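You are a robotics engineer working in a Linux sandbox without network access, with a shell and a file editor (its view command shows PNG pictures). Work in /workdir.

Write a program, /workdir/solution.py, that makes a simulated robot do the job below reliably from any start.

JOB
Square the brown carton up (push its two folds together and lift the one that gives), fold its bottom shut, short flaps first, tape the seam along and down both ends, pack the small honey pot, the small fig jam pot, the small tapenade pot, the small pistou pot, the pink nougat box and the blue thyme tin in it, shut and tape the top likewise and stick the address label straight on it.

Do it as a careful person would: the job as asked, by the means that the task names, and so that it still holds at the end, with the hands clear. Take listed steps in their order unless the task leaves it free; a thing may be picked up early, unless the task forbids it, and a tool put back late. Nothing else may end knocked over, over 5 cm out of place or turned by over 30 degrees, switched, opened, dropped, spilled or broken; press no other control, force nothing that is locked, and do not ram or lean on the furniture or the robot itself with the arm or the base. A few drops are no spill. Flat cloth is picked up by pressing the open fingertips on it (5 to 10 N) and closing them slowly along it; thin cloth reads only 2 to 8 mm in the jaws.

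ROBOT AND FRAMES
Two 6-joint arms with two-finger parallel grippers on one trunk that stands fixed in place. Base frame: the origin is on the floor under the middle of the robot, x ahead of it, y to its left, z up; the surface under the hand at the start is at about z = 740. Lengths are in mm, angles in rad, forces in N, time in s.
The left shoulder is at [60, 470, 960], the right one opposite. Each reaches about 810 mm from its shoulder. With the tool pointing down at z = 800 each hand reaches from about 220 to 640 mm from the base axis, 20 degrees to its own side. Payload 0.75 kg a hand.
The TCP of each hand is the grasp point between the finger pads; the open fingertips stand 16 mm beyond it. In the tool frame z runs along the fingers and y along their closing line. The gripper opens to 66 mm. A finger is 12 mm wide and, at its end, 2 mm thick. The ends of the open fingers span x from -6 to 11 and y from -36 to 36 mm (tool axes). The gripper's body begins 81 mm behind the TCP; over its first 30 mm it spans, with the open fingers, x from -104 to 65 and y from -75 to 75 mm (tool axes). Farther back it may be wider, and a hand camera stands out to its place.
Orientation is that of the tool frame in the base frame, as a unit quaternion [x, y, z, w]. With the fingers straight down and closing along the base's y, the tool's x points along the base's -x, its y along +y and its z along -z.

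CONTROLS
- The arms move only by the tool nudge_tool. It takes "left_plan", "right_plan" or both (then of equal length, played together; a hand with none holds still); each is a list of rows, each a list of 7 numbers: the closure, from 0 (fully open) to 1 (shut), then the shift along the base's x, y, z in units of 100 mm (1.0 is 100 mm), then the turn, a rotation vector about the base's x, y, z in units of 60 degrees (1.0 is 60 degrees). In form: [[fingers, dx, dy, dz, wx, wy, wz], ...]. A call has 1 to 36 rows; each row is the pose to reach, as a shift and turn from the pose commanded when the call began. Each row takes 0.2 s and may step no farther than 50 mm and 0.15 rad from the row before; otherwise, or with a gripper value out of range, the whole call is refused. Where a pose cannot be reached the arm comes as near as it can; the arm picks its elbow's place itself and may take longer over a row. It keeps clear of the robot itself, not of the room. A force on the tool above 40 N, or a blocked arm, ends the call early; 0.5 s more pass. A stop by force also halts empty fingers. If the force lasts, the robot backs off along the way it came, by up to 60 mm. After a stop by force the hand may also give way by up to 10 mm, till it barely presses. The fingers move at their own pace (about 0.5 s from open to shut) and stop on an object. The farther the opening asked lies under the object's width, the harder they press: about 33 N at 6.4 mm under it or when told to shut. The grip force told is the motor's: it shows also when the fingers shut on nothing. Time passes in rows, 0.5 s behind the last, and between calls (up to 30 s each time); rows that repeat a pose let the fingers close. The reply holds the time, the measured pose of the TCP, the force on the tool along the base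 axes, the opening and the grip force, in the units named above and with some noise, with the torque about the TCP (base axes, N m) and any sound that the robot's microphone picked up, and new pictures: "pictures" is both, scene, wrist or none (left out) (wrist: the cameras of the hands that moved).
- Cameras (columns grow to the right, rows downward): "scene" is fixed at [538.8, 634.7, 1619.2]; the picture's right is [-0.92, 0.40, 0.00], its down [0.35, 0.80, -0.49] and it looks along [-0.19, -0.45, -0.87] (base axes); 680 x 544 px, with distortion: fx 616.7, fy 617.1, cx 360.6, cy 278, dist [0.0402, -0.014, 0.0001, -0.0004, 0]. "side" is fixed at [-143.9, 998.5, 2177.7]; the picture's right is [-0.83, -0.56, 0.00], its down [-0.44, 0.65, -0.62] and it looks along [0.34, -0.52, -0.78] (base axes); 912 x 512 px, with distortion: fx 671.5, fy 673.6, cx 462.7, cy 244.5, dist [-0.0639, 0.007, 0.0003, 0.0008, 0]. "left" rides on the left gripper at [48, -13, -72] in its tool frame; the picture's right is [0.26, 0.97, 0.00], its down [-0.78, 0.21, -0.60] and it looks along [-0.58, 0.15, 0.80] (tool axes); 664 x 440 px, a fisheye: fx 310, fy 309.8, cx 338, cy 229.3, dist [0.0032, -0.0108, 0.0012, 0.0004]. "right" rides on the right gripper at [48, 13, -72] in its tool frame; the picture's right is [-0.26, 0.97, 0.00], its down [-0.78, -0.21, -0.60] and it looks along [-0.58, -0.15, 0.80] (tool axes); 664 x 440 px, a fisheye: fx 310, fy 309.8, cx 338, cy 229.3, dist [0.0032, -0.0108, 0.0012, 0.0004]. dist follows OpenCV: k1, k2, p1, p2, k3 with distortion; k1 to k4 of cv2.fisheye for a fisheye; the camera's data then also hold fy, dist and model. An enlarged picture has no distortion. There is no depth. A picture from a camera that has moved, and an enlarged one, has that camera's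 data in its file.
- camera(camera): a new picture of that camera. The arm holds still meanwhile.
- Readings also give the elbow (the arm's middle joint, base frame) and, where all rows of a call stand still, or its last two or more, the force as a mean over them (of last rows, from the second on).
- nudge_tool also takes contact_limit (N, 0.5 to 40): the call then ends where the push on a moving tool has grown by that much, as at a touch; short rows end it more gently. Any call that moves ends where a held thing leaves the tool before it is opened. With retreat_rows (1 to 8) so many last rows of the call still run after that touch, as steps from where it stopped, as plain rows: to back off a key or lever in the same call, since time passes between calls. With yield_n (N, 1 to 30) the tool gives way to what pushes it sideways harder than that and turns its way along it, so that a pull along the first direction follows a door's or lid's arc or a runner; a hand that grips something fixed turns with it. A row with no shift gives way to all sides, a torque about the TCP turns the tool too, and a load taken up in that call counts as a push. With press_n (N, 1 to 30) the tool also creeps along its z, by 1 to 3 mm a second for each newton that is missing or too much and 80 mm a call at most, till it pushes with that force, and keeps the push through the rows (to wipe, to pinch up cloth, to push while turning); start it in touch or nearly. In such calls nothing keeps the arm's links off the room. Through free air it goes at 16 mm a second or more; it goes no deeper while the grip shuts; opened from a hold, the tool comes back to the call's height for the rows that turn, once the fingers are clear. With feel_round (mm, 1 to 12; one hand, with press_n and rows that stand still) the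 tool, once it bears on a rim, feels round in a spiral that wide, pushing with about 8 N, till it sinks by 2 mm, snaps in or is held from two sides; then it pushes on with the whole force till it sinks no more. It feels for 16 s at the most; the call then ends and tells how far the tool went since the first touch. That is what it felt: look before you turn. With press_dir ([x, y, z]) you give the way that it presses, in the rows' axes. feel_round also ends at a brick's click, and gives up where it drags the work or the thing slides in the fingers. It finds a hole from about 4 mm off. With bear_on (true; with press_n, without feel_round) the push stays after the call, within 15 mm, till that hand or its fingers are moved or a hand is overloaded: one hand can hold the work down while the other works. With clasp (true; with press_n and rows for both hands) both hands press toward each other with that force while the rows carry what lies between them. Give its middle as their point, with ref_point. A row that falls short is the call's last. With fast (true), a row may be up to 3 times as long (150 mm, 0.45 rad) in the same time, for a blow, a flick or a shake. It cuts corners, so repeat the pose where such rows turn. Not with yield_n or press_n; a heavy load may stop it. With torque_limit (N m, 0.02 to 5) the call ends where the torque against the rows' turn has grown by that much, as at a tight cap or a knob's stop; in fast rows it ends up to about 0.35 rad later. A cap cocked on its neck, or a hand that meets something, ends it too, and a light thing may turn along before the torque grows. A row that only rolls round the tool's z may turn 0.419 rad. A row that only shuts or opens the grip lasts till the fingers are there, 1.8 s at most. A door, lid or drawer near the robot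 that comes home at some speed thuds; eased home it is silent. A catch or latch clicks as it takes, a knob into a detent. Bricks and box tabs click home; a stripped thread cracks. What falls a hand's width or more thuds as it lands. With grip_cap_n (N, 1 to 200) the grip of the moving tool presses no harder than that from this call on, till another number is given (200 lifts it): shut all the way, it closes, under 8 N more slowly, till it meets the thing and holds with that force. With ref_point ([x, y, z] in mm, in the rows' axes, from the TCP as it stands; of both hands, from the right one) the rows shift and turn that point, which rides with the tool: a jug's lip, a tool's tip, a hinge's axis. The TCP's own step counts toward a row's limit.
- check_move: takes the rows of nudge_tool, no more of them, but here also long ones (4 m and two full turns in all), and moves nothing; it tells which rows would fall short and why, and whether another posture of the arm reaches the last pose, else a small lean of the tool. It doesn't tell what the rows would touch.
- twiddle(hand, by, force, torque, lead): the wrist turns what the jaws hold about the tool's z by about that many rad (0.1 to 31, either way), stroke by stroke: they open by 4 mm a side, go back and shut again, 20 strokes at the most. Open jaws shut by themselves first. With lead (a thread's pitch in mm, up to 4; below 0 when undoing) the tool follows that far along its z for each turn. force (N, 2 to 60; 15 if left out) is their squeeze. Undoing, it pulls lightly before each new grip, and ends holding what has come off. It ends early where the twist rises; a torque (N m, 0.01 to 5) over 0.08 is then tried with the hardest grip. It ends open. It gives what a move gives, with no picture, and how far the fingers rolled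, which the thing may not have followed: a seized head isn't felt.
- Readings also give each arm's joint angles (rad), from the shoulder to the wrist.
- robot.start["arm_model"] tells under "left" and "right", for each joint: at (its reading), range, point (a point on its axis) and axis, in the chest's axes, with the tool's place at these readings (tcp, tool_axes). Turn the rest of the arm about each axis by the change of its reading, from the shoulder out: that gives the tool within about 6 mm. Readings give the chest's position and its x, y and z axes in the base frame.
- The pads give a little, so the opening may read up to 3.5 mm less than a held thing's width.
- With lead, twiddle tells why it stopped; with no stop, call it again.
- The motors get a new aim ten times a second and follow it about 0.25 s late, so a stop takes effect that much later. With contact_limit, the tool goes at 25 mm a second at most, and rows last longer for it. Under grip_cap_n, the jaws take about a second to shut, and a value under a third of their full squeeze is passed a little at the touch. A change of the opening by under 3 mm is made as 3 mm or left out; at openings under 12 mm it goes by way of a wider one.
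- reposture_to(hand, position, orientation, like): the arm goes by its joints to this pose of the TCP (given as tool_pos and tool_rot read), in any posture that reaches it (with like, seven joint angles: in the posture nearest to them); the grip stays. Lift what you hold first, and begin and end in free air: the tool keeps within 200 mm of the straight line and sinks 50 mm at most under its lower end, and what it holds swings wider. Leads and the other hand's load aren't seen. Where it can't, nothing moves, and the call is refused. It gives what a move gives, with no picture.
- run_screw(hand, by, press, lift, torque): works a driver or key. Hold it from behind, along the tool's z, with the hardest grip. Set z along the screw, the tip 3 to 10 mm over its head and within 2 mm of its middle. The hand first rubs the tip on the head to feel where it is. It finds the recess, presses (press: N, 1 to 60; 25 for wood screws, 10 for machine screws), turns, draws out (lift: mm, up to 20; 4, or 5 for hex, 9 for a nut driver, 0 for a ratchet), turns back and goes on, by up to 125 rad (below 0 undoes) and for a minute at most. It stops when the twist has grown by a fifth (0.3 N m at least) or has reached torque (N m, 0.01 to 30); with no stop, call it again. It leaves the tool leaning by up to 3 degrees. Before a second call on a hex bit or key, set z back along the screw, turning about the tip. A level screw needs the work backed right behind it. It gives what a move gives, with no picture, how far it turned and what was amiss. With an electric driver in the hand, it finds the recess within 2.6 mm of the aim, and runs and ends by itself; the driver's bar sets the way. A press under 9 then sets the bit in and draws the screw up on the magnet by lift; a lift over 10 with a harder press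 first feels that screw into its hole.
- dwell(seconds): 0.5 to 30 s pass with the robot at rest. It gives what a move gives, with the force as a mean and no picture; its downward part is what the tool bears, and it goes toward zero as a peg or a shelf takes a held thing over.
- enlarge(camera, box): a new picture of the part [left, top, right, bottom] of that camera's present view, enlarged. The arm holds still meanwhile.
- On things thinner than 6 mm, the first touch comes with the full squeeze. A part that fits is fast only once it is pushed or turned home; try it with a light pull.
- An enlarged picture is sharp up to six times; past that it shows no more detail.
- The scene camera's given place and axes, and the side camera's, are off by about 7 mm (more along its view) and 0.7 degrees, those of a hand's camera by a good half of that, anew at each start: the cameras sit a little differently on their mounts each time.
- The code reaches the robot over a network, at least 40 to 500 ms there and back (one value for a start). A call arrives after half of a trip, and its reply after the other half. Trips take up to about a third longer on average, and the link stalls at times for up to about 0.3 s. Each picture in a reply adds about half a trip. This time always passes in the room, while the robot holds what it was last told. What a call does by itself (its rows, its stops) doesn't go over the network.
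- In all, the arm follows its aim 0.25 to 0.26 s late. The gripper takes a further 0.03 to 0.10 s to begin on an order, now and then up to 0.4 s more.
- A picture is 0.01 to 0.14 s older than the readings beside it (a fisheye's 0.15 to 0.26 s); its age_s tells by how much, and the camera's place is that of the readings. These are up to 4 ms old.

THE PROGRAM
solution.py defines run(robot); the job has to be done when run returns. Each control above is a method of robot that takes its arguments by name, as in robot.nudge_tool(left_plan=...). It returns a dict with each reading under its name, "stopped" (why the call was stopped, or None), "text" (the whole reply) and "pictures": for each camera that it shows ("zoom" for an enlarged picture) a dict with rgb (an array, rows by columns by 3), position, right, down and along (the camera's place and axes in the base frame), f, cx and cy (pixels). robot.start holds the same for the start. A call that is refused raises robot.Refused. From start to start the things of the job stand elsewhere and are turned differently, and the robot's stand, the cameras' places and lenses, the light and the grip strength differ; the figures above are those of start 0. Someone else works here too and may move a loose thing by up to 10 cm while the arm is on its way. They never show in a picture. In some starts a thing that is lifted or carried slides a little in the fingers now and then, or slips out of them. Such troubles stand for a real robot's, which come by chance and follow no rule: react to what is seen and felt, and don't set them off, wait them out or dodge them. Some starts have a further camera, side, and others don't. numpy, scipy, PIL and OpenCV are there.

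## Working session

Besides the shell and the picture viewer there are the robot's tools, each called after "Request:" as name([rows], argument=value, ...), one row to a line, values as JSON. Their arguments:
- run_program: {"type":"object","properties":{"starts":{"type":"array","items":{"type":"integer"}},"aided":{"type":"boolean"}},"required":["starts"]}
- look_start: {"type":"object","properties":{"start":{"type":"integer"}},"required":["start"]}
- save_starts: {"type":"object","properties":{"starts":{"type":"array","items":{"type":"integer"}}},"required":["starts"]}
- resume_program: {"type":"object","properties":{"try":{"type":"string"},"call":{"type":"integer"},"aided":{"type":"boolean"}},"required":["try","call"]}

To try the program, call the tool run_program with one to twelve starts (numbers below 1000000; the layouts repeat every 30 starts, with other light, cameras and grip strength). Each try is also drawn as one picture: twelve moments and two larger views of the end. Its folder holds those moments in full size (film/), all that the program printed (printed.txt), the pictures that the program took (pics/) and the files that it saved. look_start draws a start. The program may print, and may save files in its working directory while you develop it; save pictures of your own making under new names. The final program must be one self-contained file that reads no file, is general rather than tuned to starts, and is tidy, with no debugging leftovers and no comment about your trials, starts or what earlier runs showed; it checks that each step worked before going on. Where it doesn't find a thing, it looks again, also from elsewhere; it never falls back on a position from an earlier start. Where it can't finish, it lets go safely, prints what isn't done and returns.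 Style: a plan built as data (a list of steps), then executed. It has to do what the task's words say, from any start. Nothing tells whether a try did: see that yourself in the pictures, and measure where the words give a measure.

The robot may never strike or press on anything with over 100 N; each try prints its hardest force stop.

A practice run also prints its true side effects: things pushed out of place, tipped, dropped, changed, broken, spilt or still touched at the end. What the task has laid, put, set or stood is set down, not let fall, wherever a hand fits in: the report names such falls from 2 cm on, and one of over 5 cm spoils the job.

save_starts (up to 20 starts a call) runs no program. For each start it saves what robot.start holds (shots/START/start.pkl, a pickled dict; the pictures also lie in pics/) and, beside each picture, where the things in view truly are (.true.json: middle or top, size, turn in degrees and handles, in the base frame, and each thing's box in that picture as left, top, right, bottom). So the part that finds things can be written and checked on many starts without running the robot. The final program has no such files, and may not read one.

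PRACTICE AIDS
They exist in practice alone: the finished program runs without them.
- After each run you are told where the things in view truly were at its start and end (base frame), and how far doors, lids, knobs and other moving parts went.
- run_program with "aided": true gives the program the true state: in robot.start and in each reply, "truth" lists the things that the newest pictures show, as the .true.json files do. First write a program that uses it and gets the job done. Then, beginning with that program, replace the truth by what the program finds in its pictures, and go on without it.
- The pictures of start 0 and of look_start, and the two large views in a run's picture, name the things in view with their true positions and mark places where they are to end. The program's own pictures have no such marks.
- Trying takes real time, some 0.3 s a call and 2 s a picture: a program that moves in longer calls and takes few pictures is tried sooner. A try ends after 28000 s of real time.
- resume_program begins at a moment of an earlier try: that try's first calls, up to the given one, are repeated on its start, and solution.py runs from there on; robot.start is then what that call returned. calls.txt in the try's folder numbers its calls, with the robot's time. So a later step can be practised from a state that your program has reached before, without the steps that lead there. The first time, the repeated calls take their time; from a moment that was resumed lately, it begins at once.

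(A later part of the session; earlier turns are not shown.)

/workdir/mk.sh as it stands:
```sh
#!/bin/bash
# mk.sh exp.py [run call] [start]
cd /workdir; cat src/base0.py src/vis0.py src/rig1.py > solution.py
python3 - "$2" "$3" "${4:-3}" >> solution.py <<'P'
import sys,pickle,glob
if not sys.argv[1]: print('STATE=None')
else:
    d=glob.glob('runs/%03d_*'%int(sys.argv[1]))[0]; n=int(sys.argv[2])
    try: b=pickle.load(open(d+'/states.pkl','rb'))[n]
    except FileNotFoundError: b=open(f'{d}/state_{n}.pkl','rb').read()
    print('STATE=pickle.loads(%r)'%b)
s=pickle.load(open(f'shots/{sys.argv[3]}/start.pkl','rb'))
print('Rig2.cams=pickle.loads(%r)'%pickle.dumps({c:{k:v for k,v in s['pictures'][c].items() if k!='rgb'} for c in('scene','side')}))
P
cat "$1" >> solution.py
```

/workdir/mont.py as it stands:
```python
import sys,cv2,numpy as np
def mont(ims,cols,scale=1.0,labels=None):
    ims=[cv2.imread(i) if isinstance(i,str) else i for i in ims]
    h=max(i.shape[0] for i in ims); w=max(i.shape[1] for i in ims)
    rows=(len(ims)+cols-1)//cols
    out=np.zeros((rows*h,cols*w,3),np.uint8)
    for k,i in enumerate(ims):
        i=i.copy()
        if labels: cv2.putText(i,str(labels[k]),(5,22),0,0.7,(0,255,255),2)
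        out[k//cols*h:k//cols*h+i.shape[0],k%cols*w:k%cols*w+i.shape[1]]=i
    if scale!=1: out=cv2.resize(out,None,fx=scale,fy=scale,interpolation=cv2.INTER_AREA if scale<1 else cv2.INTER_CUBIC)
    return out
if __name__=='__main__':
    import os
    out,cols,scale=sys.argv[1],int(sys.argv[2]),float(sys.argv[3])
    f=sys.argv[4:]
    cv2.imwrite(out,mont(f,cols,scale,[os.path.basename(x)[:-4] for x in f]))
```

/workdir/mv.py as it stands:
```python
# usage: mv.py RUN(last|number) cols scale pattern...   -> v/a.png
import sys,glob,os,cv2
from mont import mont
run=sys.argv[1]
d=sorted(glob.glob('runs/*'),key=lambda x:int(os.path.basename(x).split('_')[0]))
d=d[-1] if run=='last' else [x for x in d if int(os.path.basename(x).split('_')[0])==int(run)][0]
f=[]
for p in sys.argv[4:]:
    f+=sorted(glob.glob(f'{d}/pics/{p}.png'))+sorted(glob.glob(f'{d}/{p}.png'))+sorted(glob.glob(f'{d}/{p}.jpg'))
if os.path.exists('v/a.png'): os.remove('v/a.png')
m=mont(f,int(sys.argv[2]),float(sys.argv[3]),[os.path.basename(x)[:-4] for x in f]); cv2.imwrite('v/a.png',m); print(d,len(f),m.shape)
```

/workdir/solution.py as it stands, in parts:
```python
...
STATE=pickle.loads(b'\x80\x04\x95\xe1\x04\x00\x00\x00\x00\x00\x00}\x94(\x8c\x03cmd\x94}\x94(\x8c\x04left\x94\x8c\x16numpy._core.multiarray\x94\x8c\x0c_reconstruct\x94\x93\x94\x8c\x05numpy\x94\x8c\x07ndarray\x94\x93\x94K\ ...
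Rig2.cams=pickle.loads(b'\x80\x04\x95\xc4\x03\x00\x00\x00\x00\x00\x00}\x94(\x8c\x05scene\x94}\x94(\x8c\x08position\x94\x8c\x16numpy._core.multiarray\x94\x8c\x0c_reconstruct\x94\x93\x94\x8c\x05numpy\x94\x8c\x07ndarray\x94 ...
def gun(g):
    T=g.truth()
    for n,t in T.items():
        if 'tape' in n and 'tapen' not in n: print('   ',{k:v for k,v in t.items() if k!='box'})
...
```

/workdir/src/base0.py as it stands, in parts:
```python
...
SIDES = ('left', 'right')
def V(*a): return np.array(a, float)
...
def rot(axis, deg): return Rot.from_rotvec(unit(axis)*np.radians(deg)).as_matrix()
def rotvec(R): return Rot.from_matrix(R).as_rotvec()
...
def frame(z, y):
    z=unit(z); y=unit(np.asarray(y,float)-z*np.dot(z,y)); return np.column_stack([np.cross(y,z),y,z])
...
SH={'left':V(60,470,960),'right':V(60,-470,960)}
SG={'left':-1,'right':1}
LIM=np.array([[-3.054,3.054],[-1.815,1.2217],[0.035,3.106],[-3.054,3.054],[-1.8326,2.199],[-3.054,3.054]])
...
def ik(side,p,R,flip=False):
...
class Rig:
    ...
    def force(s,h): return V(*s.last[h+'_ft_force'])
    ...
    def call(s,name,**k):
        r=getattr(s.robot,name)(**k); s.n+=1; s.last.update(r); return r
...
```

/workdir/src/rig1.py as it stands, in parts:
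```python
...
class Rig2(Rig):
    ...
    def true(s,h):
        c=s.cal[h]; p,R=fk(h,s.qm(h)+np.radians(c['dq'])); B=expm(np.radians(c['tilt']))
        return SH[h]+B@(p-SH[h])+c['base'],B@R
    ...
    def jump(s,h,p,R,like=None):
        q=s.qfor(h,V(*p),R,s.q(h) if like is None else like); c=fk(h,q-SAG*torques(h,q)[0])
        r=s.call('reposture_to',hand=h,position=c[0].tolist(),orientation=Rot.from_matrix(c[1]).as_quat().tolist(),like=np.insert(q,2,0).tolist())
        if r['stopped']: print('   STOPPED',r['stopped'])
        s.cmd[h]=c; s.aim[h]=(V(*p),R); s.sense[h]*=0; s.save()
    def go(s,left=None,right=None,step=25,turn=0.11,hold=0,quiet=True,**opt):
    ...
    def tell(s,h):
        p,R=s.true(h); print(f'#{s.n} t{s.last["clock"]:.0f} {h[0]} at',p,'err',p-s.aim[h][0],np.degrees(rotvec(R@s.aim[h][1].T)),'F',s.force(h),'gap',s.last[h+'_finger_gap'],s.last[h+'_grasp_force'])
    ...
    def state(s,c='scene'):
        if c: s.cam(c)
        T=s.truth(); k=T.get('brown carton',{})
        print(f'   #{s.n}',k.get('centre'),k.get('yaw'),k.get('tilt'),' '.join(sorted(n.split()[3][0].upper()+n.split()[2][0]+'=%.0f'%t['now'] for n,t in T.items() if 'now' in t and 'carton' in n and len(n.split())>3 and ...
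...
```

View /workdir/v/a.png

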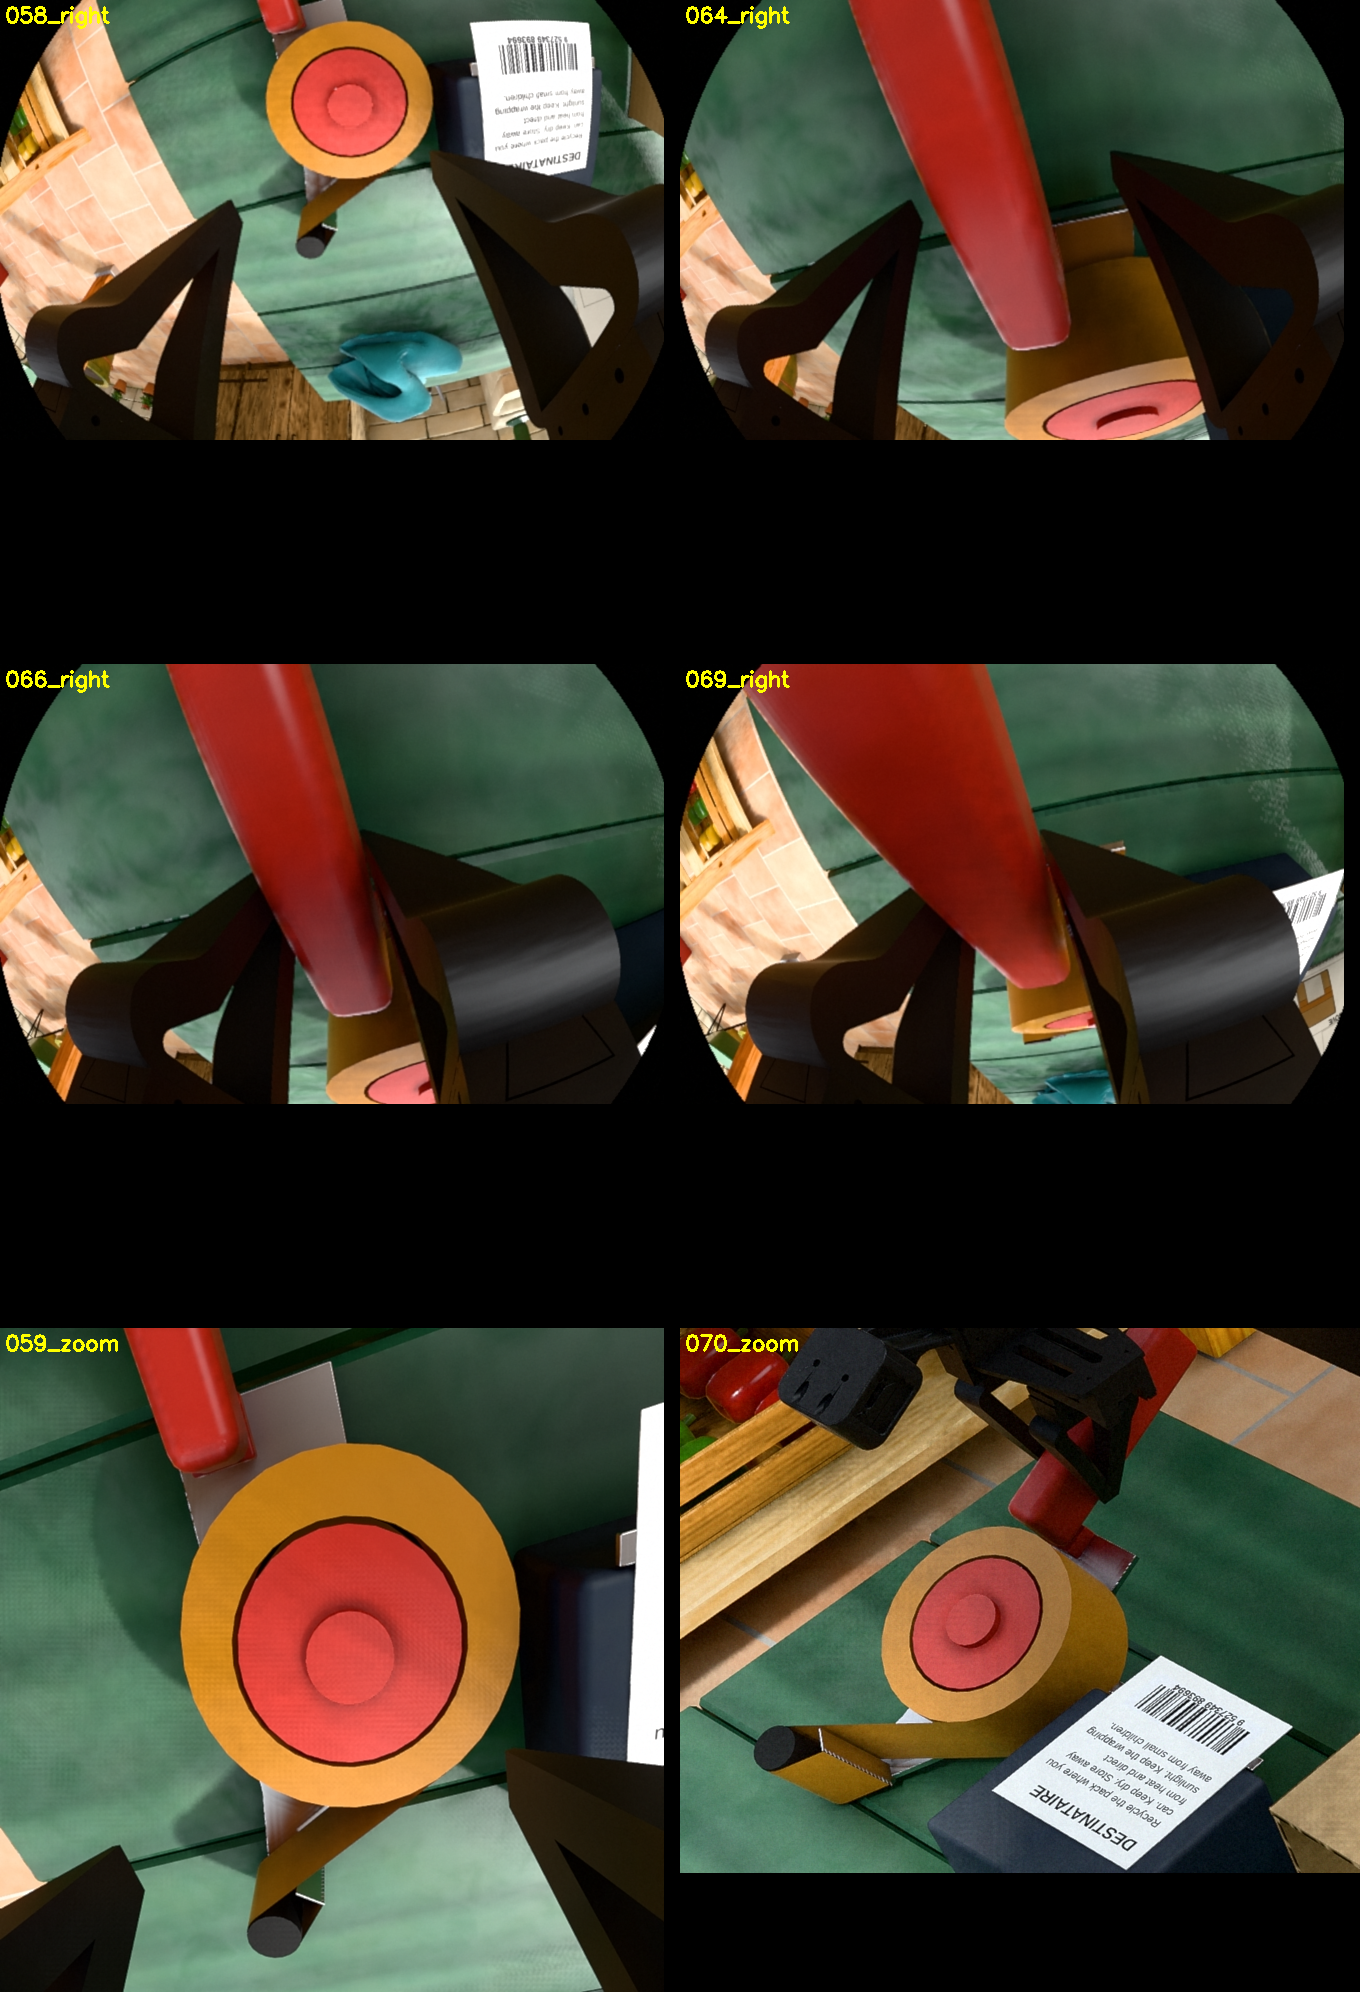

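```bash
cd /workdir
cat > k.py <<'E'
exec(open('src/base0.py').read()); exec(open('src/rig1.py').read())
def qs(h,p,R,name=''):
    o=[]
    for f in (False,True):
        q=ik(h,V(*p),R,f)
        o.append('unreach' if q is None else str(np.round(np.degrees(q)).astype(int).tolist())+('!' if ((q<LIM[:,0])|(q>LIM[:,1])).any() else ''))
    print(name,h,*o,'w=%.0f'%np.linalg.norm(V(*p)-199.7*R[:,2]-SH[h]))
E
python3 - <<'E'
exec(open('k.py').read())
for h in SIDES:
  for b in (20,35):
    s,c=np.sin(np.radians(b)),np.cos(np.radians(b)); R0=frame(V(s,SG[h]*c,0),-SG[h]*Z)
    for a,z in((0,885),(0,960),(30,960),(60,960),(90,960),(90,881)):
        qs(h,(405,26-SG[h]*122,z),rot(Y,a)@R0,f'b{b} a{a}')
E
```

```text
b20 a0 left [26, 35, 128, 135, 78, 102] [26, 35, 128, -45, -78, -78] w=317
b20 a0 left [26, 20, 130, 132, 69, 112] [26, 20, 130, -48, -69, -68] w=308
b20 a30 left [25, 15, 128, 121, 57, 150] [25, 15, 128, -59, -57, -30] w=318
b20 a60 left [23, 14, 122, 103, 55, -167] [23, 14, 122, -77, -55, 13] w=344
b20 a90 left [21, 17, 114, 88, 61, -128] [21, 17, 114, -92, -61, 52] w=376
b20 a90 left [21, 29, 116, 95, 62, -142] [21, 29, 116, -85, -62, 38] w=370
b35 a0 left [35, 33, 134, 159, 78, 94] [35, 33, 134, -21, -78, -86] w=290
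b35 a0 left [35, 17, 136, 157, 65, 100] [35, 17, 136, -23, -65, -80] w=280
b35 a30 left [33, 8, 132, 139, 40, 141] [33, 8, 132, -41, -40, -39] w=298
b35 a60 left [29, 7, 122, 93, 35, -153] [29, 7, 122, -87, -35, 27] w=343
b35 a90 left [25, 14, 109, 68, 53, -108] [25, 14, 109, -112, -53, 72] w=397
b35 a90 left [25, 23, 113, 79, 49, -124] [25, 23, 113, -101, -49, 56] w=381
b20 a0 right [34, 37, 123, 142, 73, 103] [34, 37, 123, -38, -73, -77] w=342
b20 a0 right [34, 23, 124, 139, 64, 111] [34, 23, 124, -41, -64, -69] w=334
b20 a30 right [33, 18, 122, 128, 52, 149] [33, 18, 122, -52, -52, -31] w=343
b20 a60 right [31, 18, 117, 107, 49, -166] [31, 18, 117, -73, -49, 14] w=367
b20 a90 right [28, 21, 109, 92, 56, -125] [28, 21, 109, -88, -56, 55] w=398
b20 a90 right [28, 31, 111, 100, 57, -140] [28, 31, 111, -80, -57, 40] w=392
b35 a0 right [42, 35, 127, 167, 73, 94] [42, 35, 127, -13, -73, -86] w=321
b35 a0 right [42, 21, 129, 166, 61, 97] [42, 21, 129, -14, -61, -83] w=312
b35 a30 right [41, 12, 126, 148, 35, 137] [41, 12, 126, -32, -35, -43] w=329
b35 a60 right [36, 12, 116, 95, 30, -150] [36, 12, 116, -85, -30, 30] w=370
b35 a90 right [31, 17, 103, 69, 49, -103] [31, 17, 103, -111, -49, 77] w=420
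b35 a90 right [31, 26, 107, 80, 45, -119] [31, 26, 107, -100, -45, 61] w=406
```

```bash
cd /workdir && cat > exp/e13.py <<'E'
def run(robot):
    g=Rig2(robot,state=STATE); g.state(None); c=V(405,24,740); Q=rot(Z,-2)
    s,k=np.sin(np.radians(20)),np.cos(np.radians(20))
    def H(h,d,z,a=0,x=0):
        R=Q@rot(Y,a)@frame(V(s,SG[h]*k,0),-SG[h]*Z); return (c+Q@V(x,-SG[h]*d,z)-R@V(0,0,16),R)
    B=lambda *a,**k: {h:H(h,*a,**k) for h in SIDES}
    def P():
        for h in SIDES: g.tell(h)
        g.state(None)
    for h in SIDES:
        p,R=H(h,170,290); g.jump(h,p,R,ik(h,p,R,True))
    g.go(**B(135,250)); g.go(**B(135,140)); g.go(**B(112,140),step=10,hold=1); g.state(); P()
    g.go(**B(99,140),step=4,hold=2); P()
    g.go(**B(99,180),step=10,hold=1); P()
    g.go(**{h:[H(h,99,215,15),H(h,99,222,30),H(h,99,222,45)] for h in SIDES},step=12,turn=.06); g.state(); P()
    g.go(**{h:[H(h,99,215,60),H(h,99,195,75),H(h,99,160,90)] for h in SIDES},step=12,turn=.06); P()
    g.go(**B(99,139,90),step=5,hold=1); P()
    g.go(**B(125,139,90),step=6); g.state(); P()
E
./mk.sh exp/e13.py 28 37
```

```text
(no output)
```

Request:
resume_program(try="runs/028_start3", call=37, aided=true)

```text
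start 3: the program ran to its end; ended at 110 s after 14 calls; force stops 0; side effects: none; picture: runs/031_start3/film.png
truly, at the start (base frame, mm): brown carton middle [440.0, 125.0, 742.0], turned -90.0 degrees; small honey pot middle [395.0, 328.0, 769.0], turned -179.0 degrees; brown carton inside top [400.0, 125.0, 838.0], turned -90.0 degrees; small fig jam pot middle [307.0, 326.0, 769.0], turned -179.0 degrees; small tapenade pot middle [393.0, 410.0, 769.0], turned -179.0 degrees; small pistou pot middle [305.0, 408.0, 769.0], turned -179.0 degrees; pink nougat box middle [392.0, 492.0, 762.0], turned -179.0 degrees; blue thyme tin middle [304.0, 490.0, 765.0], turned -179.0 degrees; address label middle [492.0, -265.0, 815.0], turned -90.0 degrees; brown carton back bottom flap middle [346.0, -65.0, 752.0], turned to 0.0 degrees (shut 90.0, open 0.0); brown carton back wall middle [440.0, -65.0, 752.0], turned to 178.0 degrees (shut 90.0, open 0.0); brown carton left bottom flap middle [350.0, 135.0, 749.0], turned to 0.0 degrees (shut 90.0, open 0.0); brown carton front bottom flap middle [346.0, 125.0, 742.0], turned to 0.0 degrees (shut 90.0, open 0.0); brown carton left wall middle [440.0, 135.0, 749.0], turned to 2.0 degrees (shut 90.0, open 0.0); preserves board middle [349.0, 409.0, 744.0], turned -179.0 degrees; brown carton back top flap middle [534.0, -65.0, 752.0], turned to 0.0 degrees (shut 90.0, open 0.0)
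truly, at the end (base frame, mm): brown carton middle [330.0, 24.0, 881.0], turned -67.0 degrees; small honey pot middle [395.0, 328.0, 769.0], turned -179.0 degrees; brown carton inside top [419.0, 63.0, 921.0], turned -67.0 degrees; small fig jam pot middle [307.0, 326.0, 769.0], turned -179.0 degrees; small tapenade pot middle [393.0, 410.0, 769.0], turned -179.0 degrees; small pistou pot middle [305.0, 408.0, 769.0], turned -179.0 degrees; pink nougat box middle [392.0, 492.0, 762.0], turned -179.0 degrees; blue thyme tin middle [304.0, 490.0, 765.0], turned -179.0 degrees; address label middle [492.0, -265.0, 815.0], turned -90.0 degrees; brown carton left wall middle [385.0, 122.0, 881.0], turned to 65.6 degrees (shut 90.0, open 0.0); brown carton right wall middle [469.0, -75.0, 881.0], turned to 65.6 degrees (shut 90.0, open 0.0); brown carton left bottom flap middle [385.0, 122.0, 971.0], turned to 0.0 degrees (shut 90.0, open 0.0); brown carton left top flap middle [385.0, 122.0, 792.0], turned to 0.0 degrees (shut 90.0, open 0.0); brown carton right bottom flap middle [469.0, -75.0, 971.0], turned to -0.0 degrees (shut 90.0, open 0.0); brown carton right top flap middle [469.0, -75.0, 792.0], turned to -0.0 degrees (shut 90.0, open 0.0); brown carton back wall middle [524.0, 23.0, 881.0], turned to 114.4 degrees (shut 90.0, open 0.0)
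truly, parts that move: brown carton back bottom flap turns from 90 (shut) to 0 (open) degrees: 0 at the start, 0 to 0 on the way, 0 at the end; brown carton back wall turns from 90 (shut) to 0 (open) degrees: 178 at the start, 89.6 to 178 on the way, 114.4 at the end; brown carton left bottom flap turns from 90 (shut) to 0 (open) degrees: 0 at the start, 0 to 0 on the way, 0 at the end; brown carton front bottom flap turns from 90 (shut) to 0 (open) degrees: 0 at the start, 0 to 0 on the way, 0 at the end; brown carton left wall turns from 90 (shut) to 0 (open) degrees: 2 at the start, 2 to 90.4 on the way, 65.6 at the end; brown carton back top flap turns from 90 (shut) to 0 (open) degrees: 0 at the start, 0 to 0 on the way, 0 at the end; brown carton right wall turns from 90 (shut) to 0 (open) degrees: 88.6 at the start, 65.6 to 90.4 on the way, 65.6 at the end; brown carton right bottom flap turns from 90 (shut) to 0 (open) degrees: -0 at the start, -0 to -0 on the way, -0 at the end
   #37 [405.0, 26.0, 742.0] -92.0 0 Wb=91 Wl=89 Wr=89
   #43 [405.0, 26.0, 742.0] -92.0 0 Wb=91 Wl=89 Wr=89
#43 t92 l at [403.7 151.9 880. ] err [-0.3  0.8  0. ] [ 0.   0.  -0.3] F [-4.   2.8  4.9] gap 0.0 25.5
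#43 t92 r at [ 394.3 -102.8  880.3] err [-0.8 -0.   0.3] [-0.   0.2 -0.1] F [-3.9 -3.8  4.6] gap 66.0 0.1
   #43 [405.0, 26.0, 742.0] -92.0 0 Wb=91 Wl=89 Wr=89
#44 t95 l at [412.7 148.9 879.5] err [ 9.2 10.7 -0.5] [-0.   0.4  2. ] F [-5.5  9.1  5.6] gap 0.0 25.6
#44 t95 r at [404.  -98.1 879.9] err [ 8.5 -8.3 -0.1] [-0.   0.3 -1.7] F [ -5.9 -10.2   5.7] gap 66.0 0.0
   #44 [414.0, 24.0, 742.0] -92.0 0 Wb=90 Wl=90 Wr=90
#45 t97 l at [413.1 148.4 917.5] err [ 9.6 10.3 -2.5] [0.2 0.4 1.9] F [ 5.4  3.6 -7.9] gap 0.0 25.3
#45 t97 r at [403.9 -98.3 917.7] err [ 8.4 -8.5 -2.3] [-0.1  0.4 -1.7] F [ 3.6 -3.1 -8. ] gap 66.0 0.0
   #45 [414.0, 24.0, 779.0] -92.0 0 Wb=90 Wl=90 Wr=90
   #47 [315.0, 29.0, 861.0] -92.0 45 Wb=91 Wl=89 Wr=89
#47 t101 l at [411.8 147.3 962.7] err [ 6.7  9.2 -3.2] [0.5 0.2 1.7] F [-0.7  7.  -6. ] gap 0.0 25.8
#47 t101 r at [405.5 -99.3 961.1] err [ 8.3 -9.4 -4.8] [-0.6  0.3 -1.8] F [-1.8 -5.8 -6.1] gap 66.0 0.0
   #47 [315.0, 29.0, 861.0] -92.0 45 Wb=91 Wl=89 Wr=89
#48 t106 l at [409.2 138.5 905. ] err [ 0.2  0.5 -0.5] [0.2 0.1 0.4] F [-7.6  3.4  1.9] gap 0.0 25.7
#48 t106 r at [400.6 -91.7 905. ] err [-0.5 -1.7 -0.5] [-0.3 -0.1 -0.1] F [-6.9 -2.6  2.1] gap 66.0 0.1
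   #48 [330.0, 24.0, 881.0] -68.0 90 Wl=66 Wr=66
#49 t108 l at [410.8 138.6 885.4] err [1.9 0.6 0.9] [-0.1 -0.1  0.4] F [-4.4  2.3  2.5] gap 0.0 25.5
#49 t108 r at [400.8 -90.3 883.1] err [-0.2 -0.3 -1.4] [-0.2  0.2  0.2] F [-4.5 -4.1  4. ] gap 66.0 0.0
   #49 [330.0, 24.0, 881.0] -67.0 90 Wb=114 Wl=66 Wr=66
   #51 [330.0, 24.0, 881.0] -67.0 90 Wb=114 Wl=66 Wr=66
#51 t110 l at [411.1 162.7 884.8] err [ 1.2 -1.2  0.3] [ 0.  -0.1 -0.2] F [ 5.  -2.6 -4.7] gap 0.0 26.0
#51 t110 r at [ 401.  -116.1  884.4] err [ 0.9 -0.1 -0.1] [-0.  -0.1 -0.1] F [ 5.4  3.6 -4.7] gap 66.0 0.1
   #51 [330.0, 24.0, 881.0] -67.0 90 Wb=114 Wl=66 Wr=66
```

```bash
cd /workdir && ls runs/031_start3/film runs/031_start3/pics; python3 mv.py 31 3 0.8 'film/0[3-9]*' 'film/1*'
```

```text
runs/031_start3/film:
00_79s.png
01_80s.png
02_87s.png
03_87s.png
04_92s.png
05_93s.png
06_101s.png
07_101s.png
08_108s.png
09_108s.png
10_110s.png
11_110s.png

runs/031_start3/pics:
055_scene.json
055_scene.png
063_scene.json
063_scene.png
068_scene.json
068_scene.png
073_scene.json
073_scene.png
runs/031_start3 9 (960, 1536, 3)
```

View /workdir/v/a.png

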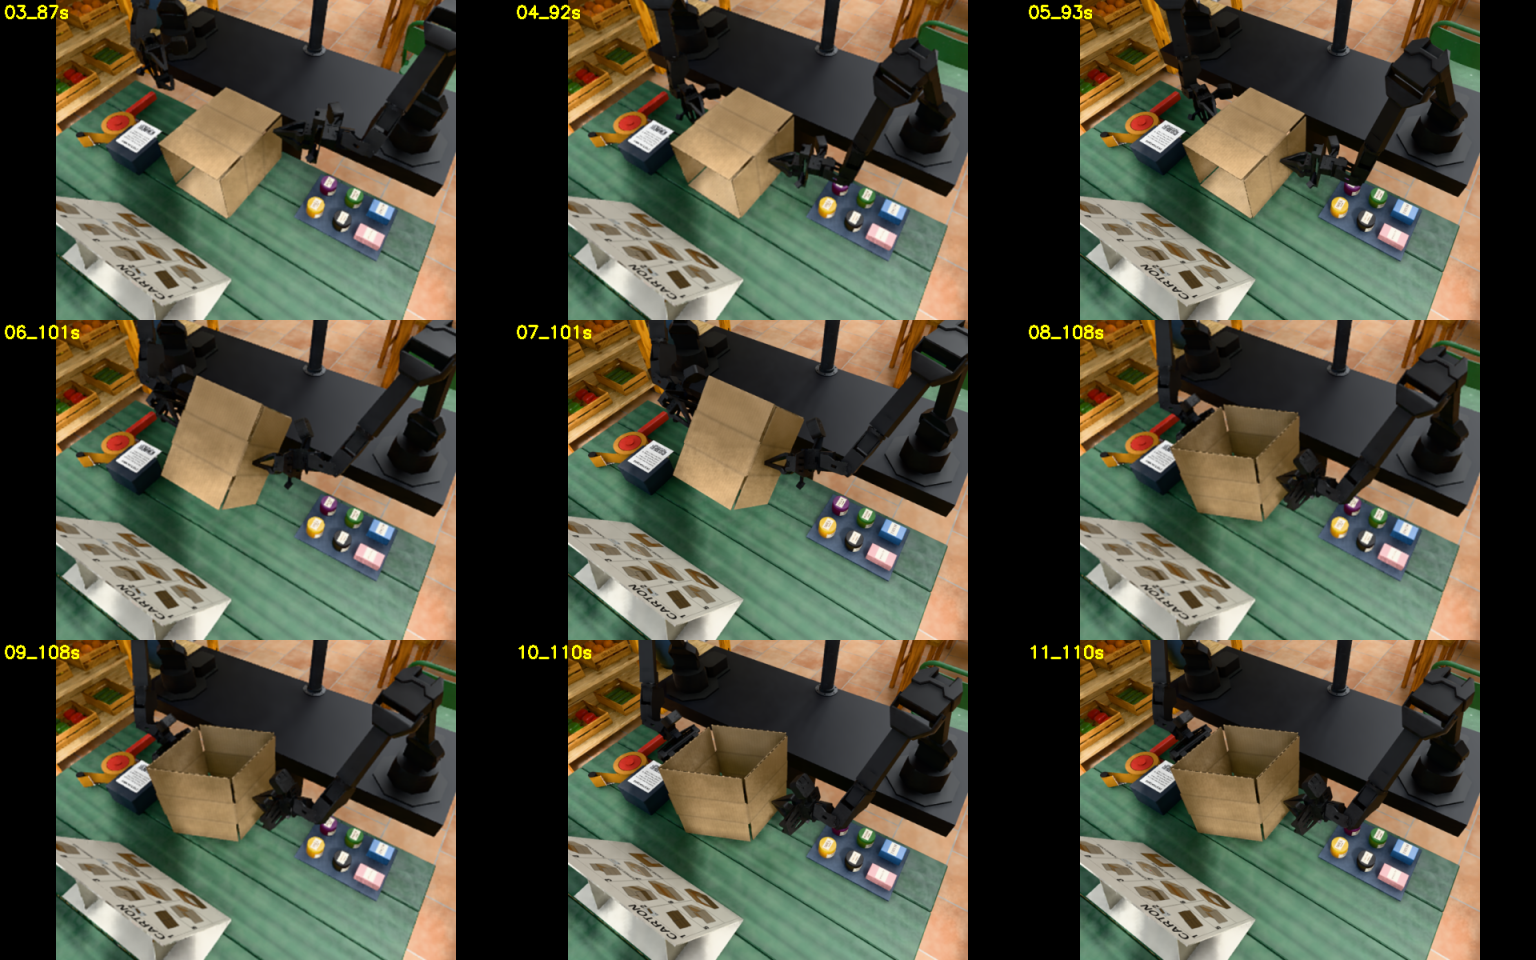

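```bash
cd /workdir && cat > exp/e13.py <<'E'
def run(robot):
    g=Rig2(robot,state=STATE); g.state(None); c=V(405,24,740); Q=rot(Z,-2)
    s,k=np.sin(np.radians(20)),np.cos(np.radians(20))
    def H(h,d,z,a=0,x=-8):
        R=Q@rot(Y,a)@frame(V(s,SG[h]*k,0),-SG[h]*Z); return (c+Q@V(x,-SG[h]*d,z)-R@V(0,0,16),R,0)
    B=lambda *a,**k: {h:H(h,*a,**k) for h in SIDES}
    def P():
        print('  ',*[f'{g.true(h)[0]-g.aim[h][0]} {g.force(h)}' for h in SIDES],end=''); g.state(None)
    g.go(**B(135,140)); g.go(**B(112,140,x=-3),step=10,hold=1); P()
    g.go(**B(97,140),step=4,hold=2); P()
    for z,a in((180,0),(215,15),(222,30),(222,45),(215,60),(195,75),(160,90)):
        g.go(**B(97,z,a),step=12,turn=.06); P()
    g.go(**B(97,139,90),step=5,hold=1); P()
    g.go(**B(125,139,90),step=6); g.state(); P()
E
./mk.sh exp/e13.py 31 40; cat runs/031_start3/calls.txt | sed -n 36,44p
```

```text
36 79.2 s nudge_tool
37 79.5 s camera
38 83.9 s reposture_to
39 87.4 s reposture_to
40 88.9 s nudge_tool
41 90.8 s nudge_tool
42 92.5 s nudge_tool
43 92.9 s camera
44 95.2 s nudge_tool
```

Request:
resume_program(try="runs/031_start3", call=40, aided=true)

```text
start 3: the program ran to its end; ended at 113 s after 13 calls; force stops 0; side effects: none; picture: runs/032_start3/film.png
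truly, at the start (base frame, mm): brown carton middle [440.0, 125.0, 742.0], turned -90.0 degrees; small honey pot middle [395.0, 328.0, 769.0], turned -179.0 degrees; brown carton inside top [400.0, 125.0, 838.0], turned -90.0 degrees; small fig jam pot middle [307.0, 326.0, 769.0], turned -179.0 degrees; small tapenade pot middle [393.0, 410.0, 769.0], turned -179.0 degrees; small pistou pot middle [305.0, 408.0, 769.0], turned -179.0 degrees; pink nougat box middle [392.0, 492.0, 762.0], turned -179.0 degrees; blue thyme tin middle [304.0, 490.0, 765.0], turned -179.0 degrees; address label middle [492.0, -265.0, 815.0], turned -90.0 degrees; brown carton back bottom flap middle [346.0, -65.0, 752.0], turned to 0.0 degrees (shut 90.0, open 0.0); brown carton back wall middle [440.0, -65.0, 752.0], turned to 178.0 degrees (shut 90.0, open 0.0); brown carton left bottom flap middle [350.0, 135.0, 749.0], turned to 0.0 degrees (shut 90.0, open 0.0); brown carton front bottom flap middle [346.0, 125.0, 742.0], turned to 0.0 degrees (shut 90.0, open 0.0); brown carton left wall middle [440.0, 135.0, 749.0], turned to 2.0 degrees (shut 90.0, open 0.0); preserves board middle [349.0, 409.0, 744.0], turned -179.0 degrees; brown carton back top flap middle [534.0, -65.0, 752.0], turned to 0.0 degrees (shut 90.0, open 0.0)
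truly, at the end (base frame, mm): brown carton middle [337.0, 50.0, 881.0], turned -111.0 degrees; small honey pot middle [395.0, 328.0, 769.0], turned -179.0 degrees; brown carton inside top [428.0, 15.0, 921.0], turned -111.0 degrees; small fig jam pot middle [307.0, 326.0, 769.0], turned -179.0 degrees; small tapenade pot middle [393.0, 410.0, 769.0], turned -179.0 degrees; small pistou pot middle [305.0, 408.0, 769.0], turned -179.0 degrees; pink nougat box middle [392.0, 492.0, 762.0], turned -179.0 degrees; blue thyme tin middle [304.0, 490.0, 765.0], turned -179.0 degrees; address label middle [492.0, -265.0, 815.0], turned -90.0 degrees; brown carton right wall middle [393.0, -73.0, 881.0], turned to 97.0 degrees (shut 90.0, open 0.0); brown carton left wall middle [469.0, 126.0, 881.0], turned to 97.0 degrees (shut 90.0, open 0.0); brown carton right bottom flap middle [393.0, -73.0, 971.0], turned to 0.0 degrees (shut 90.0, open 0.0); brown carton right top flap middle [393.0, -73.0, 792.0], turned to 0.0 degrees (shut 90.0, open 0.0); brown carton left bottom flap middle [469.0, 126.0, 971.0], turned to 0.3 degrees (shut 90.0, open 0.0); brown carton left top flap middle [469.0, 126.0, 792.0], turned to -0.0 degrees (shut 90.0, open 0.0); brown carton front bottom flap middle [337.0, 50.0, 975.0], turned to 0.1 degrees (shut 90.0, open 0.0)
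truly, parts that move: brown carton back bottom flap turns from 90 (shut) to 0 (open) degrees: 0 at the start, 0 to 0 on the way, 0 at the end; brown carton back wall turns from 90 (shut) to 0 (open) degrees: 178 at the start, 70.7 to 178 on the way, 70.7 at the end; brown carton left bottom flap turns from 90 (shut) to 0 (open) degrees: 0 at the start, 0 to 0.3 on the way, 0.3 at the end; brown carton front bottom flap turns from 90 (shut) to 0 (open) degrees: 0 at the start, 0 to 0.1 on the way, 0.1 at the end; brown carton left wall turns from 90 (shut) to 0 (open) degrees: 2 at the start, 2 to 115.4 on the way, 97 at the end; brown carton back top flap turns from 90 (shut) to 0 (open) degrees: 0 at the start, 0 to 0 on the way, 0 at the end; brown carton right wall turns from 90 (shut) to 0 (open) degrees: 88.6 at the start, 88.6 to 115.4 on the way, 97 at the end; brown carton right bottom flap turns from 90 (shut) to 0 (open) degrees: -0 at the start, -0 to -0 on the way, 0 at the end
   #40 [405.0, 26.0, 742.0] -92.0 0 Wb=91 Wl=89 Wr=89
   [ 0.2  0.5 -0.3] [-5.   3.1  4.5] [-0.7 -1.3  0.1] [-3.8 -4.   4.3]   #42 [405.0, 26.0, 742.0] -92.0 0 Wb=91 Wl=89 Wr=89
   [11.6 12.7 -0.5] [-4.8 10.8  5.4] [  9.9 -10.2  -0. ] [ -5.1 -11.5   7.2]   #43 [412.0, 24.0, 742.0] -93.0 0 Wb=90 Wl=90 Wr=90
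   [11.9 12.3 -2.2] [ 6.   5.3 -8. ] [ 10.5 -10.2  -1.9] [ 5.2 -4.  -7.3]   #44 [411.0, 24.0, 780.0] -92.0 0 Wb=90 Wl=90 Wr=90
   [ 9.9 11.5 -4.7] [-1.9  7.1 -7.5] [  9.5 -10.9  -4.8] [-1.1 -6.5 -6.1]   #45 [373.0, 25.0, 816.0] -92.0 16 Wb=90 Wl=90 Wr=90
   [ 8.1 11.4 -4. ] [-2.2  6.9 -6.3] [  9.  -11.3  -5.4] [-1.9 -7.9 -6.8]   #46 [339.0, 26.0, 836.0] -92.0 30 Wb=90 Wl=90 Wr=90
   [ 8.3 12.1 -3.7] [-1.6  6.3 -6.2] [  8.7 -11.6  -6.6] [-1.1 -8.3 -7.8]   #47 [310.0, 29.0, 857.0] -92.0 45 Wb=90 Wl=90 Wr=90
   [ 8.1  8.5 -1.7] [-5.7  5.  -0.3] [ 6.4 -7.  -1.8] [-5.9 -5.7  1.5]   #48 [296.0, 24.0, 861.0] -113.0 57 Wb=71 Wl=109 Wr=109
   [ 0.8  2.2 -0.9] [-7.1  3.4  1.1] [ 1.5 -2.6 -2.1] [-6.1 -4.1  2.2]   #49 [328.0, 31.0, 885.0] -120.0 89 Wl=114 Wr=114
   [ 0.4  2.  -0.5] [-7.3  2.2  2.9] [ 0.7 -1.4 -1.2] [-7.4 -4.1  2.9]   #50 [326.0, 33.0, 881.0] -120.0 90 Wl=115 Wr=115
   [ 1.5  2.  -0.3] [-4.6  4.4  3.2] [ 1.7 -1.4  0.4] [-4.3 -3.8  2.9]   #51 [326.0, 33.0, 881.0] -120.0 90 Wl=115 Wr=115
   #53 [337.0, 50.0, 881.0] -111.0 90 Wl=97 Wr=97
   [ 0.1 -1.7  0.1] [ 5.9 -2.7 -6. ] [ 0.4  0.7 -0.1] [ 5.1  4.8 -4.3]   #53 [337.0, 50.0, 881.0] -111.0 90 Wl=97 Wr=97
```

```bash
cd /workdir && cat runs/032_start3/calls.txt | sed -n 41,54p; cat > exp/e14.py <<'E'
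def run(robot):
    g=Rig2(robot,state=STATE); g.state(None); c=V(405,24,740); Q=rot(Z,-2)
    s,k=np.sin(np.radians(20)),np.cos(np.radians(20))
    def H(h,d,z,a=0,x=-8):
        R=Q@rot(Y,a)@frame(V(s,SG[h]*k,0),-SG[h]*Z); return (c+Q@V(x,-SG[h]*d,z)-R@V(0,0,16),R,0)
    B=lambda *a,**k: {h:H(h,*a,**k) for h in SIDES}
    def P():
        print('  ',g.last['clock'],*[f'{g.true(h)[0]-g.aim[h][0]} {np.degrees(rotvec(g.true(h)[1]@g.aim[h][1].T))}' for h in SIDES],end=''); g.state(None)
    for i in range(3): g.call('dwell',seconds=3); P()
    for z,a in((222,49),(222,53),(222,57),(222,61),(222,66),(222,75),(222,90)):
        g.go(**B(97,z,a),step=12,turn=.06); P()
        if a in(53,61): g.state()
E
./mk.sh exp/e14.py 32 47
```

```text
41 90.8 s nudge_tool
42 92.5 s nudge_tool
43 94.6 s nudge_tool
44 96.3 s nudge_tool
45 98.2 s nudge_tool
46 100.2 s nudge_tool
47 102.1 s nudge_tool
48 104.2 s nudge_tool
49 106.1 s nudge_tool
50 108.0 s nudge_tool
51 110.2 s nudge_tool
52 112.0 s nudge_tool
53 112.5 s camera
```

Request:
resume_program(try="runs/032_start3", call=47, aided=true)

```text
start 3: the program ran to its end; ended at 125 s after 12 calls; force stops 0; side effects: pc carton right is still touched; pc carton left is still touched; pc carton front bottom is still touched; picture: runs/033_start3/film.png
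truly, at the start (base frame, mm): brown carton middle [440.0, 125.0, 742.0], turned -90.0 degrees; small honey pot middle [395.0, 328.0, 769.0], turned -179.0 degrees; brown carton inside top [400.0, 125.0, 838.0], turned -90.0 degrees; small fig jam pot middle [307.0, 326.0, 769.0], turned -179.0 degrees; small tapenade pot middle [393.0, 410.0, 769.0], turned -179.0 degrees; small pistou pot middle [305.0, 408.0, 769.0], turned -179.0 degrees; pink nougat box middle [392.0, 492.0, 762.0], turned -179.0 degrees; blue thyme tin middle [304.0, 490.0, 765.0], turned -179.0 degrees; address label middle [492.0, -265.0, 815.0], turned -90.0 degrees; brown carton back bottom flap middle [346.0, -65.0, 752.0], turned to 0.0 degrees (shut 90.0, open 0.0); brown carton back wall middle [440.0, -65.0, 752.0], turned to 178.0 degrees (shut 90.0, open 0.0); brown carton left bottom flap middle [350.0, 135.0, 749.0], turned to 0.0 degrees (shut 90.0, open 0.0); brown carton front bottom flap middle [346.0, 125.0, 742.0], turned to 0.0 degrees (shut 90.0, open 0.0); brown carton left wall middle [440.0, 135.0, 749.0], turned to 2.0 degrees (shut 90.0, open 0.0); preserves board middle [349.0, 409.0, 744.0], turned -179.0 degrees; brown carton back top flap middle [534.0, -65.0, 752.0], turned to 0.0 degrees (shut 90.0, open 0.0)
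truly, at the end (base frame, mm): brown carton middle [293.0, 5.0, 819.0], turned -108.0 degrees; small honey pot middle [395.0, 328.0, 769.0], turned -179.0 degrees; brown carton inside top [289.0, -20.0, 920.0], turned -108.0 degrees; small fig jam pot middle [307.0, 326.0, 769.0], turned -179.0 degrees; small tapenade pot middle [393.0, 410.0, 769.0], turned -179.0 degrees; small pistou pot middle [305.0, 408.0, 769.0], turned -179.0 degrees; pink nougat box middle [392.0, 492.0, 762.0], turned -179.0 degrees; blue thyme tin middle [304.0, 490.0, 765.0], turned -179.0 degrees; address label middle [492.0, -265.0, 815.0], turned -90.0 degrees; brown carton left wall middle [366.0, 116.0, 930.0], turned to 117.7 degrees (shut 90.0, open 0.0); brown carton left top flap middle [447.0, 99.0, 894.0], turned to 0.0 degrees (shut 90.0, open 0.0); brown carton back wall middle [375.0, 30.0, 992.0], turned to 62.3 degrees (shut 90.0, open 0.0); brown carton left bottom flap middle [285.0, 133.0, 965.0], turned to 0.0 degrees (shut 90.0, open 0.0); brown carton back top flap middle [459.0, 12.0, 955.0], turned to 0.0 degrees (shut 90.0, open 0.0); brown carton right top flap middle [383.0, -99.0, 846.0], turned to 0.0 degrees (shut 90.0, open 0.0); brown carton right wall middle [302.0, -82.0, 881.0], turned to 117.7 degrees (shut 90.0, open 0.0)
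truly, parts that move: brown carton back bottom flap turns from 90 (shut) to 0 (open) degrees: 0 at the start, 0 to 0 on the way, 0 at the end; brown carton back wall turns from 90 (shut) to 0 (open) degrees: 178 at the start, 62.1 to 178 on the way, 62.3 at the end; brown carton left bottom flap turns from 90 (shut) to 0 (open) degrees: 0 at the start, 0 to 0 on the way, 0 at the end; brown carton front bottom flap turns from 90 (shut) to 0 (open) degrees: 0 at the start, 0 to 0 on the way, 0 at the end; brown carton left wall turns from 90 (shut) to 0 (open) degrees: 2 at the start, 2 to 117.9 on the way, 117.7 at the end; brown carton back top flap turns from 90 (shut) to 0 (open) degrees: 0 at the start, 0 to 0 on the way, 0 at the end; brown carton right wall turns from 90 (shut) to 0 (open) degrees: 88.6 at the start, 88.6 to 117.9 on the way, 117.7 at the end; brown carton right bottom flap turns from 90 (shut) to 0 (open) degrees: -0 at the start, -0 to -0 on the way, -0 at the end
   #47 [310.0, 29.0, 857.0] -92.0 45 Wb=90 Wl=90 Wr=90
   105.9 [ 9.1 11.8 -2. ] [0.6 0.1 1.7] [  9.7 -11.5  -5. ] [-0.7  0.  -1.7]   #48 [311.0, 29.0, 859.0] -92.0 45 Wb=90 Wl=90 Wr=90
   109.8 [ 9.8 11.9 -0.9] [ 0.6 -0.1  1.7] [ 10.4 -11.5  -3.9] [-0.8 -0.1 -1.7]   #49 [312.0, 29.0, 860.0] -92.0 45 Wb=90 Wl=90 Wr=90
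   113.7 [10.5 12.1 -0.1] [ 0.6 -0.2  1.7] [ 11.  -11.5  -3.1] [-0.7 -0.1 -1.8]   #50 [313.0, 29.0, 860.0] -92.0 45 Wb=90 Wl=90 Wr=90
   115.0 [ 8.  11.9 -2.6] [ 0.5 -0.2  1.8] [  9.5 -11.8  -5.8] [-0.9 -0.  -1.8]   #51 [304.0, 28.0, 865.0] -92.0 49 Wb=90 Wl=90 Wr=90
   116.3 [ 7.4 11.3 -4. ] [ 0.8 -0.2  1.6] [  9.5 -12.2  -6.2] [-1.   0.  -1.8]   #52 [298.0, 28.0, 871.0] -91.0 52 Wb=91 Wl=89 Wr=89
   #53 [298.0, 28.0, 871.0] -91.0 53 Wb=91 Wl=89 Wr=89
   118.3 [ 8.6 12.1 -3.1] [ 0.5 -0.1  1.5] [  9.4 -10.9  -3.9] [-0.7 -0.  -1.7]   #54 [295.0, 28.0, 860.0] -95.0 51 Wb=83 Wl=97 Wr=97
   119.7 [ 4.7  6.1 -2.6] [ 0.2 -0.2  0.9] [ 3.2 -3.7 -1.2] [-0.3  0.  -0.4]   #55 [294.0, 9.0, 814.0] -108.0 26 Wb=65 Wl=115 Wr=115
   #56 [295.0, 9.0, 814.0] -109.0 26 Wb=65 Wl=115 Wr=115
   121.5 [ 3.2  3.6 -2.3] [ 0.3 -0.1  0.8] [ 1.6 -1.7 -0.7] [-0.1 -0.  -0.3]   #57 [294.0, 7.0, 817.0] -109.0 27 Wb=62 Wl=118 Wr=118
   123.1 [ 1.1  3.1 -1.5] [ 0.2 -0.2  0.7] [ 1.6 -2.   0.1] [-0.  -0.1 -0.2]   #58 [294.0, 6.0, 818.0] -108.0 27 Wb=62 Wl=118 Wr=118
   125.0 [ 2.5  2.8 -1.6] [ 0.1 -0.1  0.4] [ 1.1 -1.2  0. ] [-0.1 -0.2 -0.4]   #59 [293.0, 5.0, 819.0] -108.0 27 Wb=62 Wl=118 Wr=118
```

```bash
cd /workdir && ls runs/033_start3/pics; python3 mv.py 33 2 1.2 '07[0-9]_scene' '08*_scene'
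```

```text
077_scene.json
077_scene.png
080_scene.json
080_scene.png
runs/033_start3 2 (653, 1632, 3)
```

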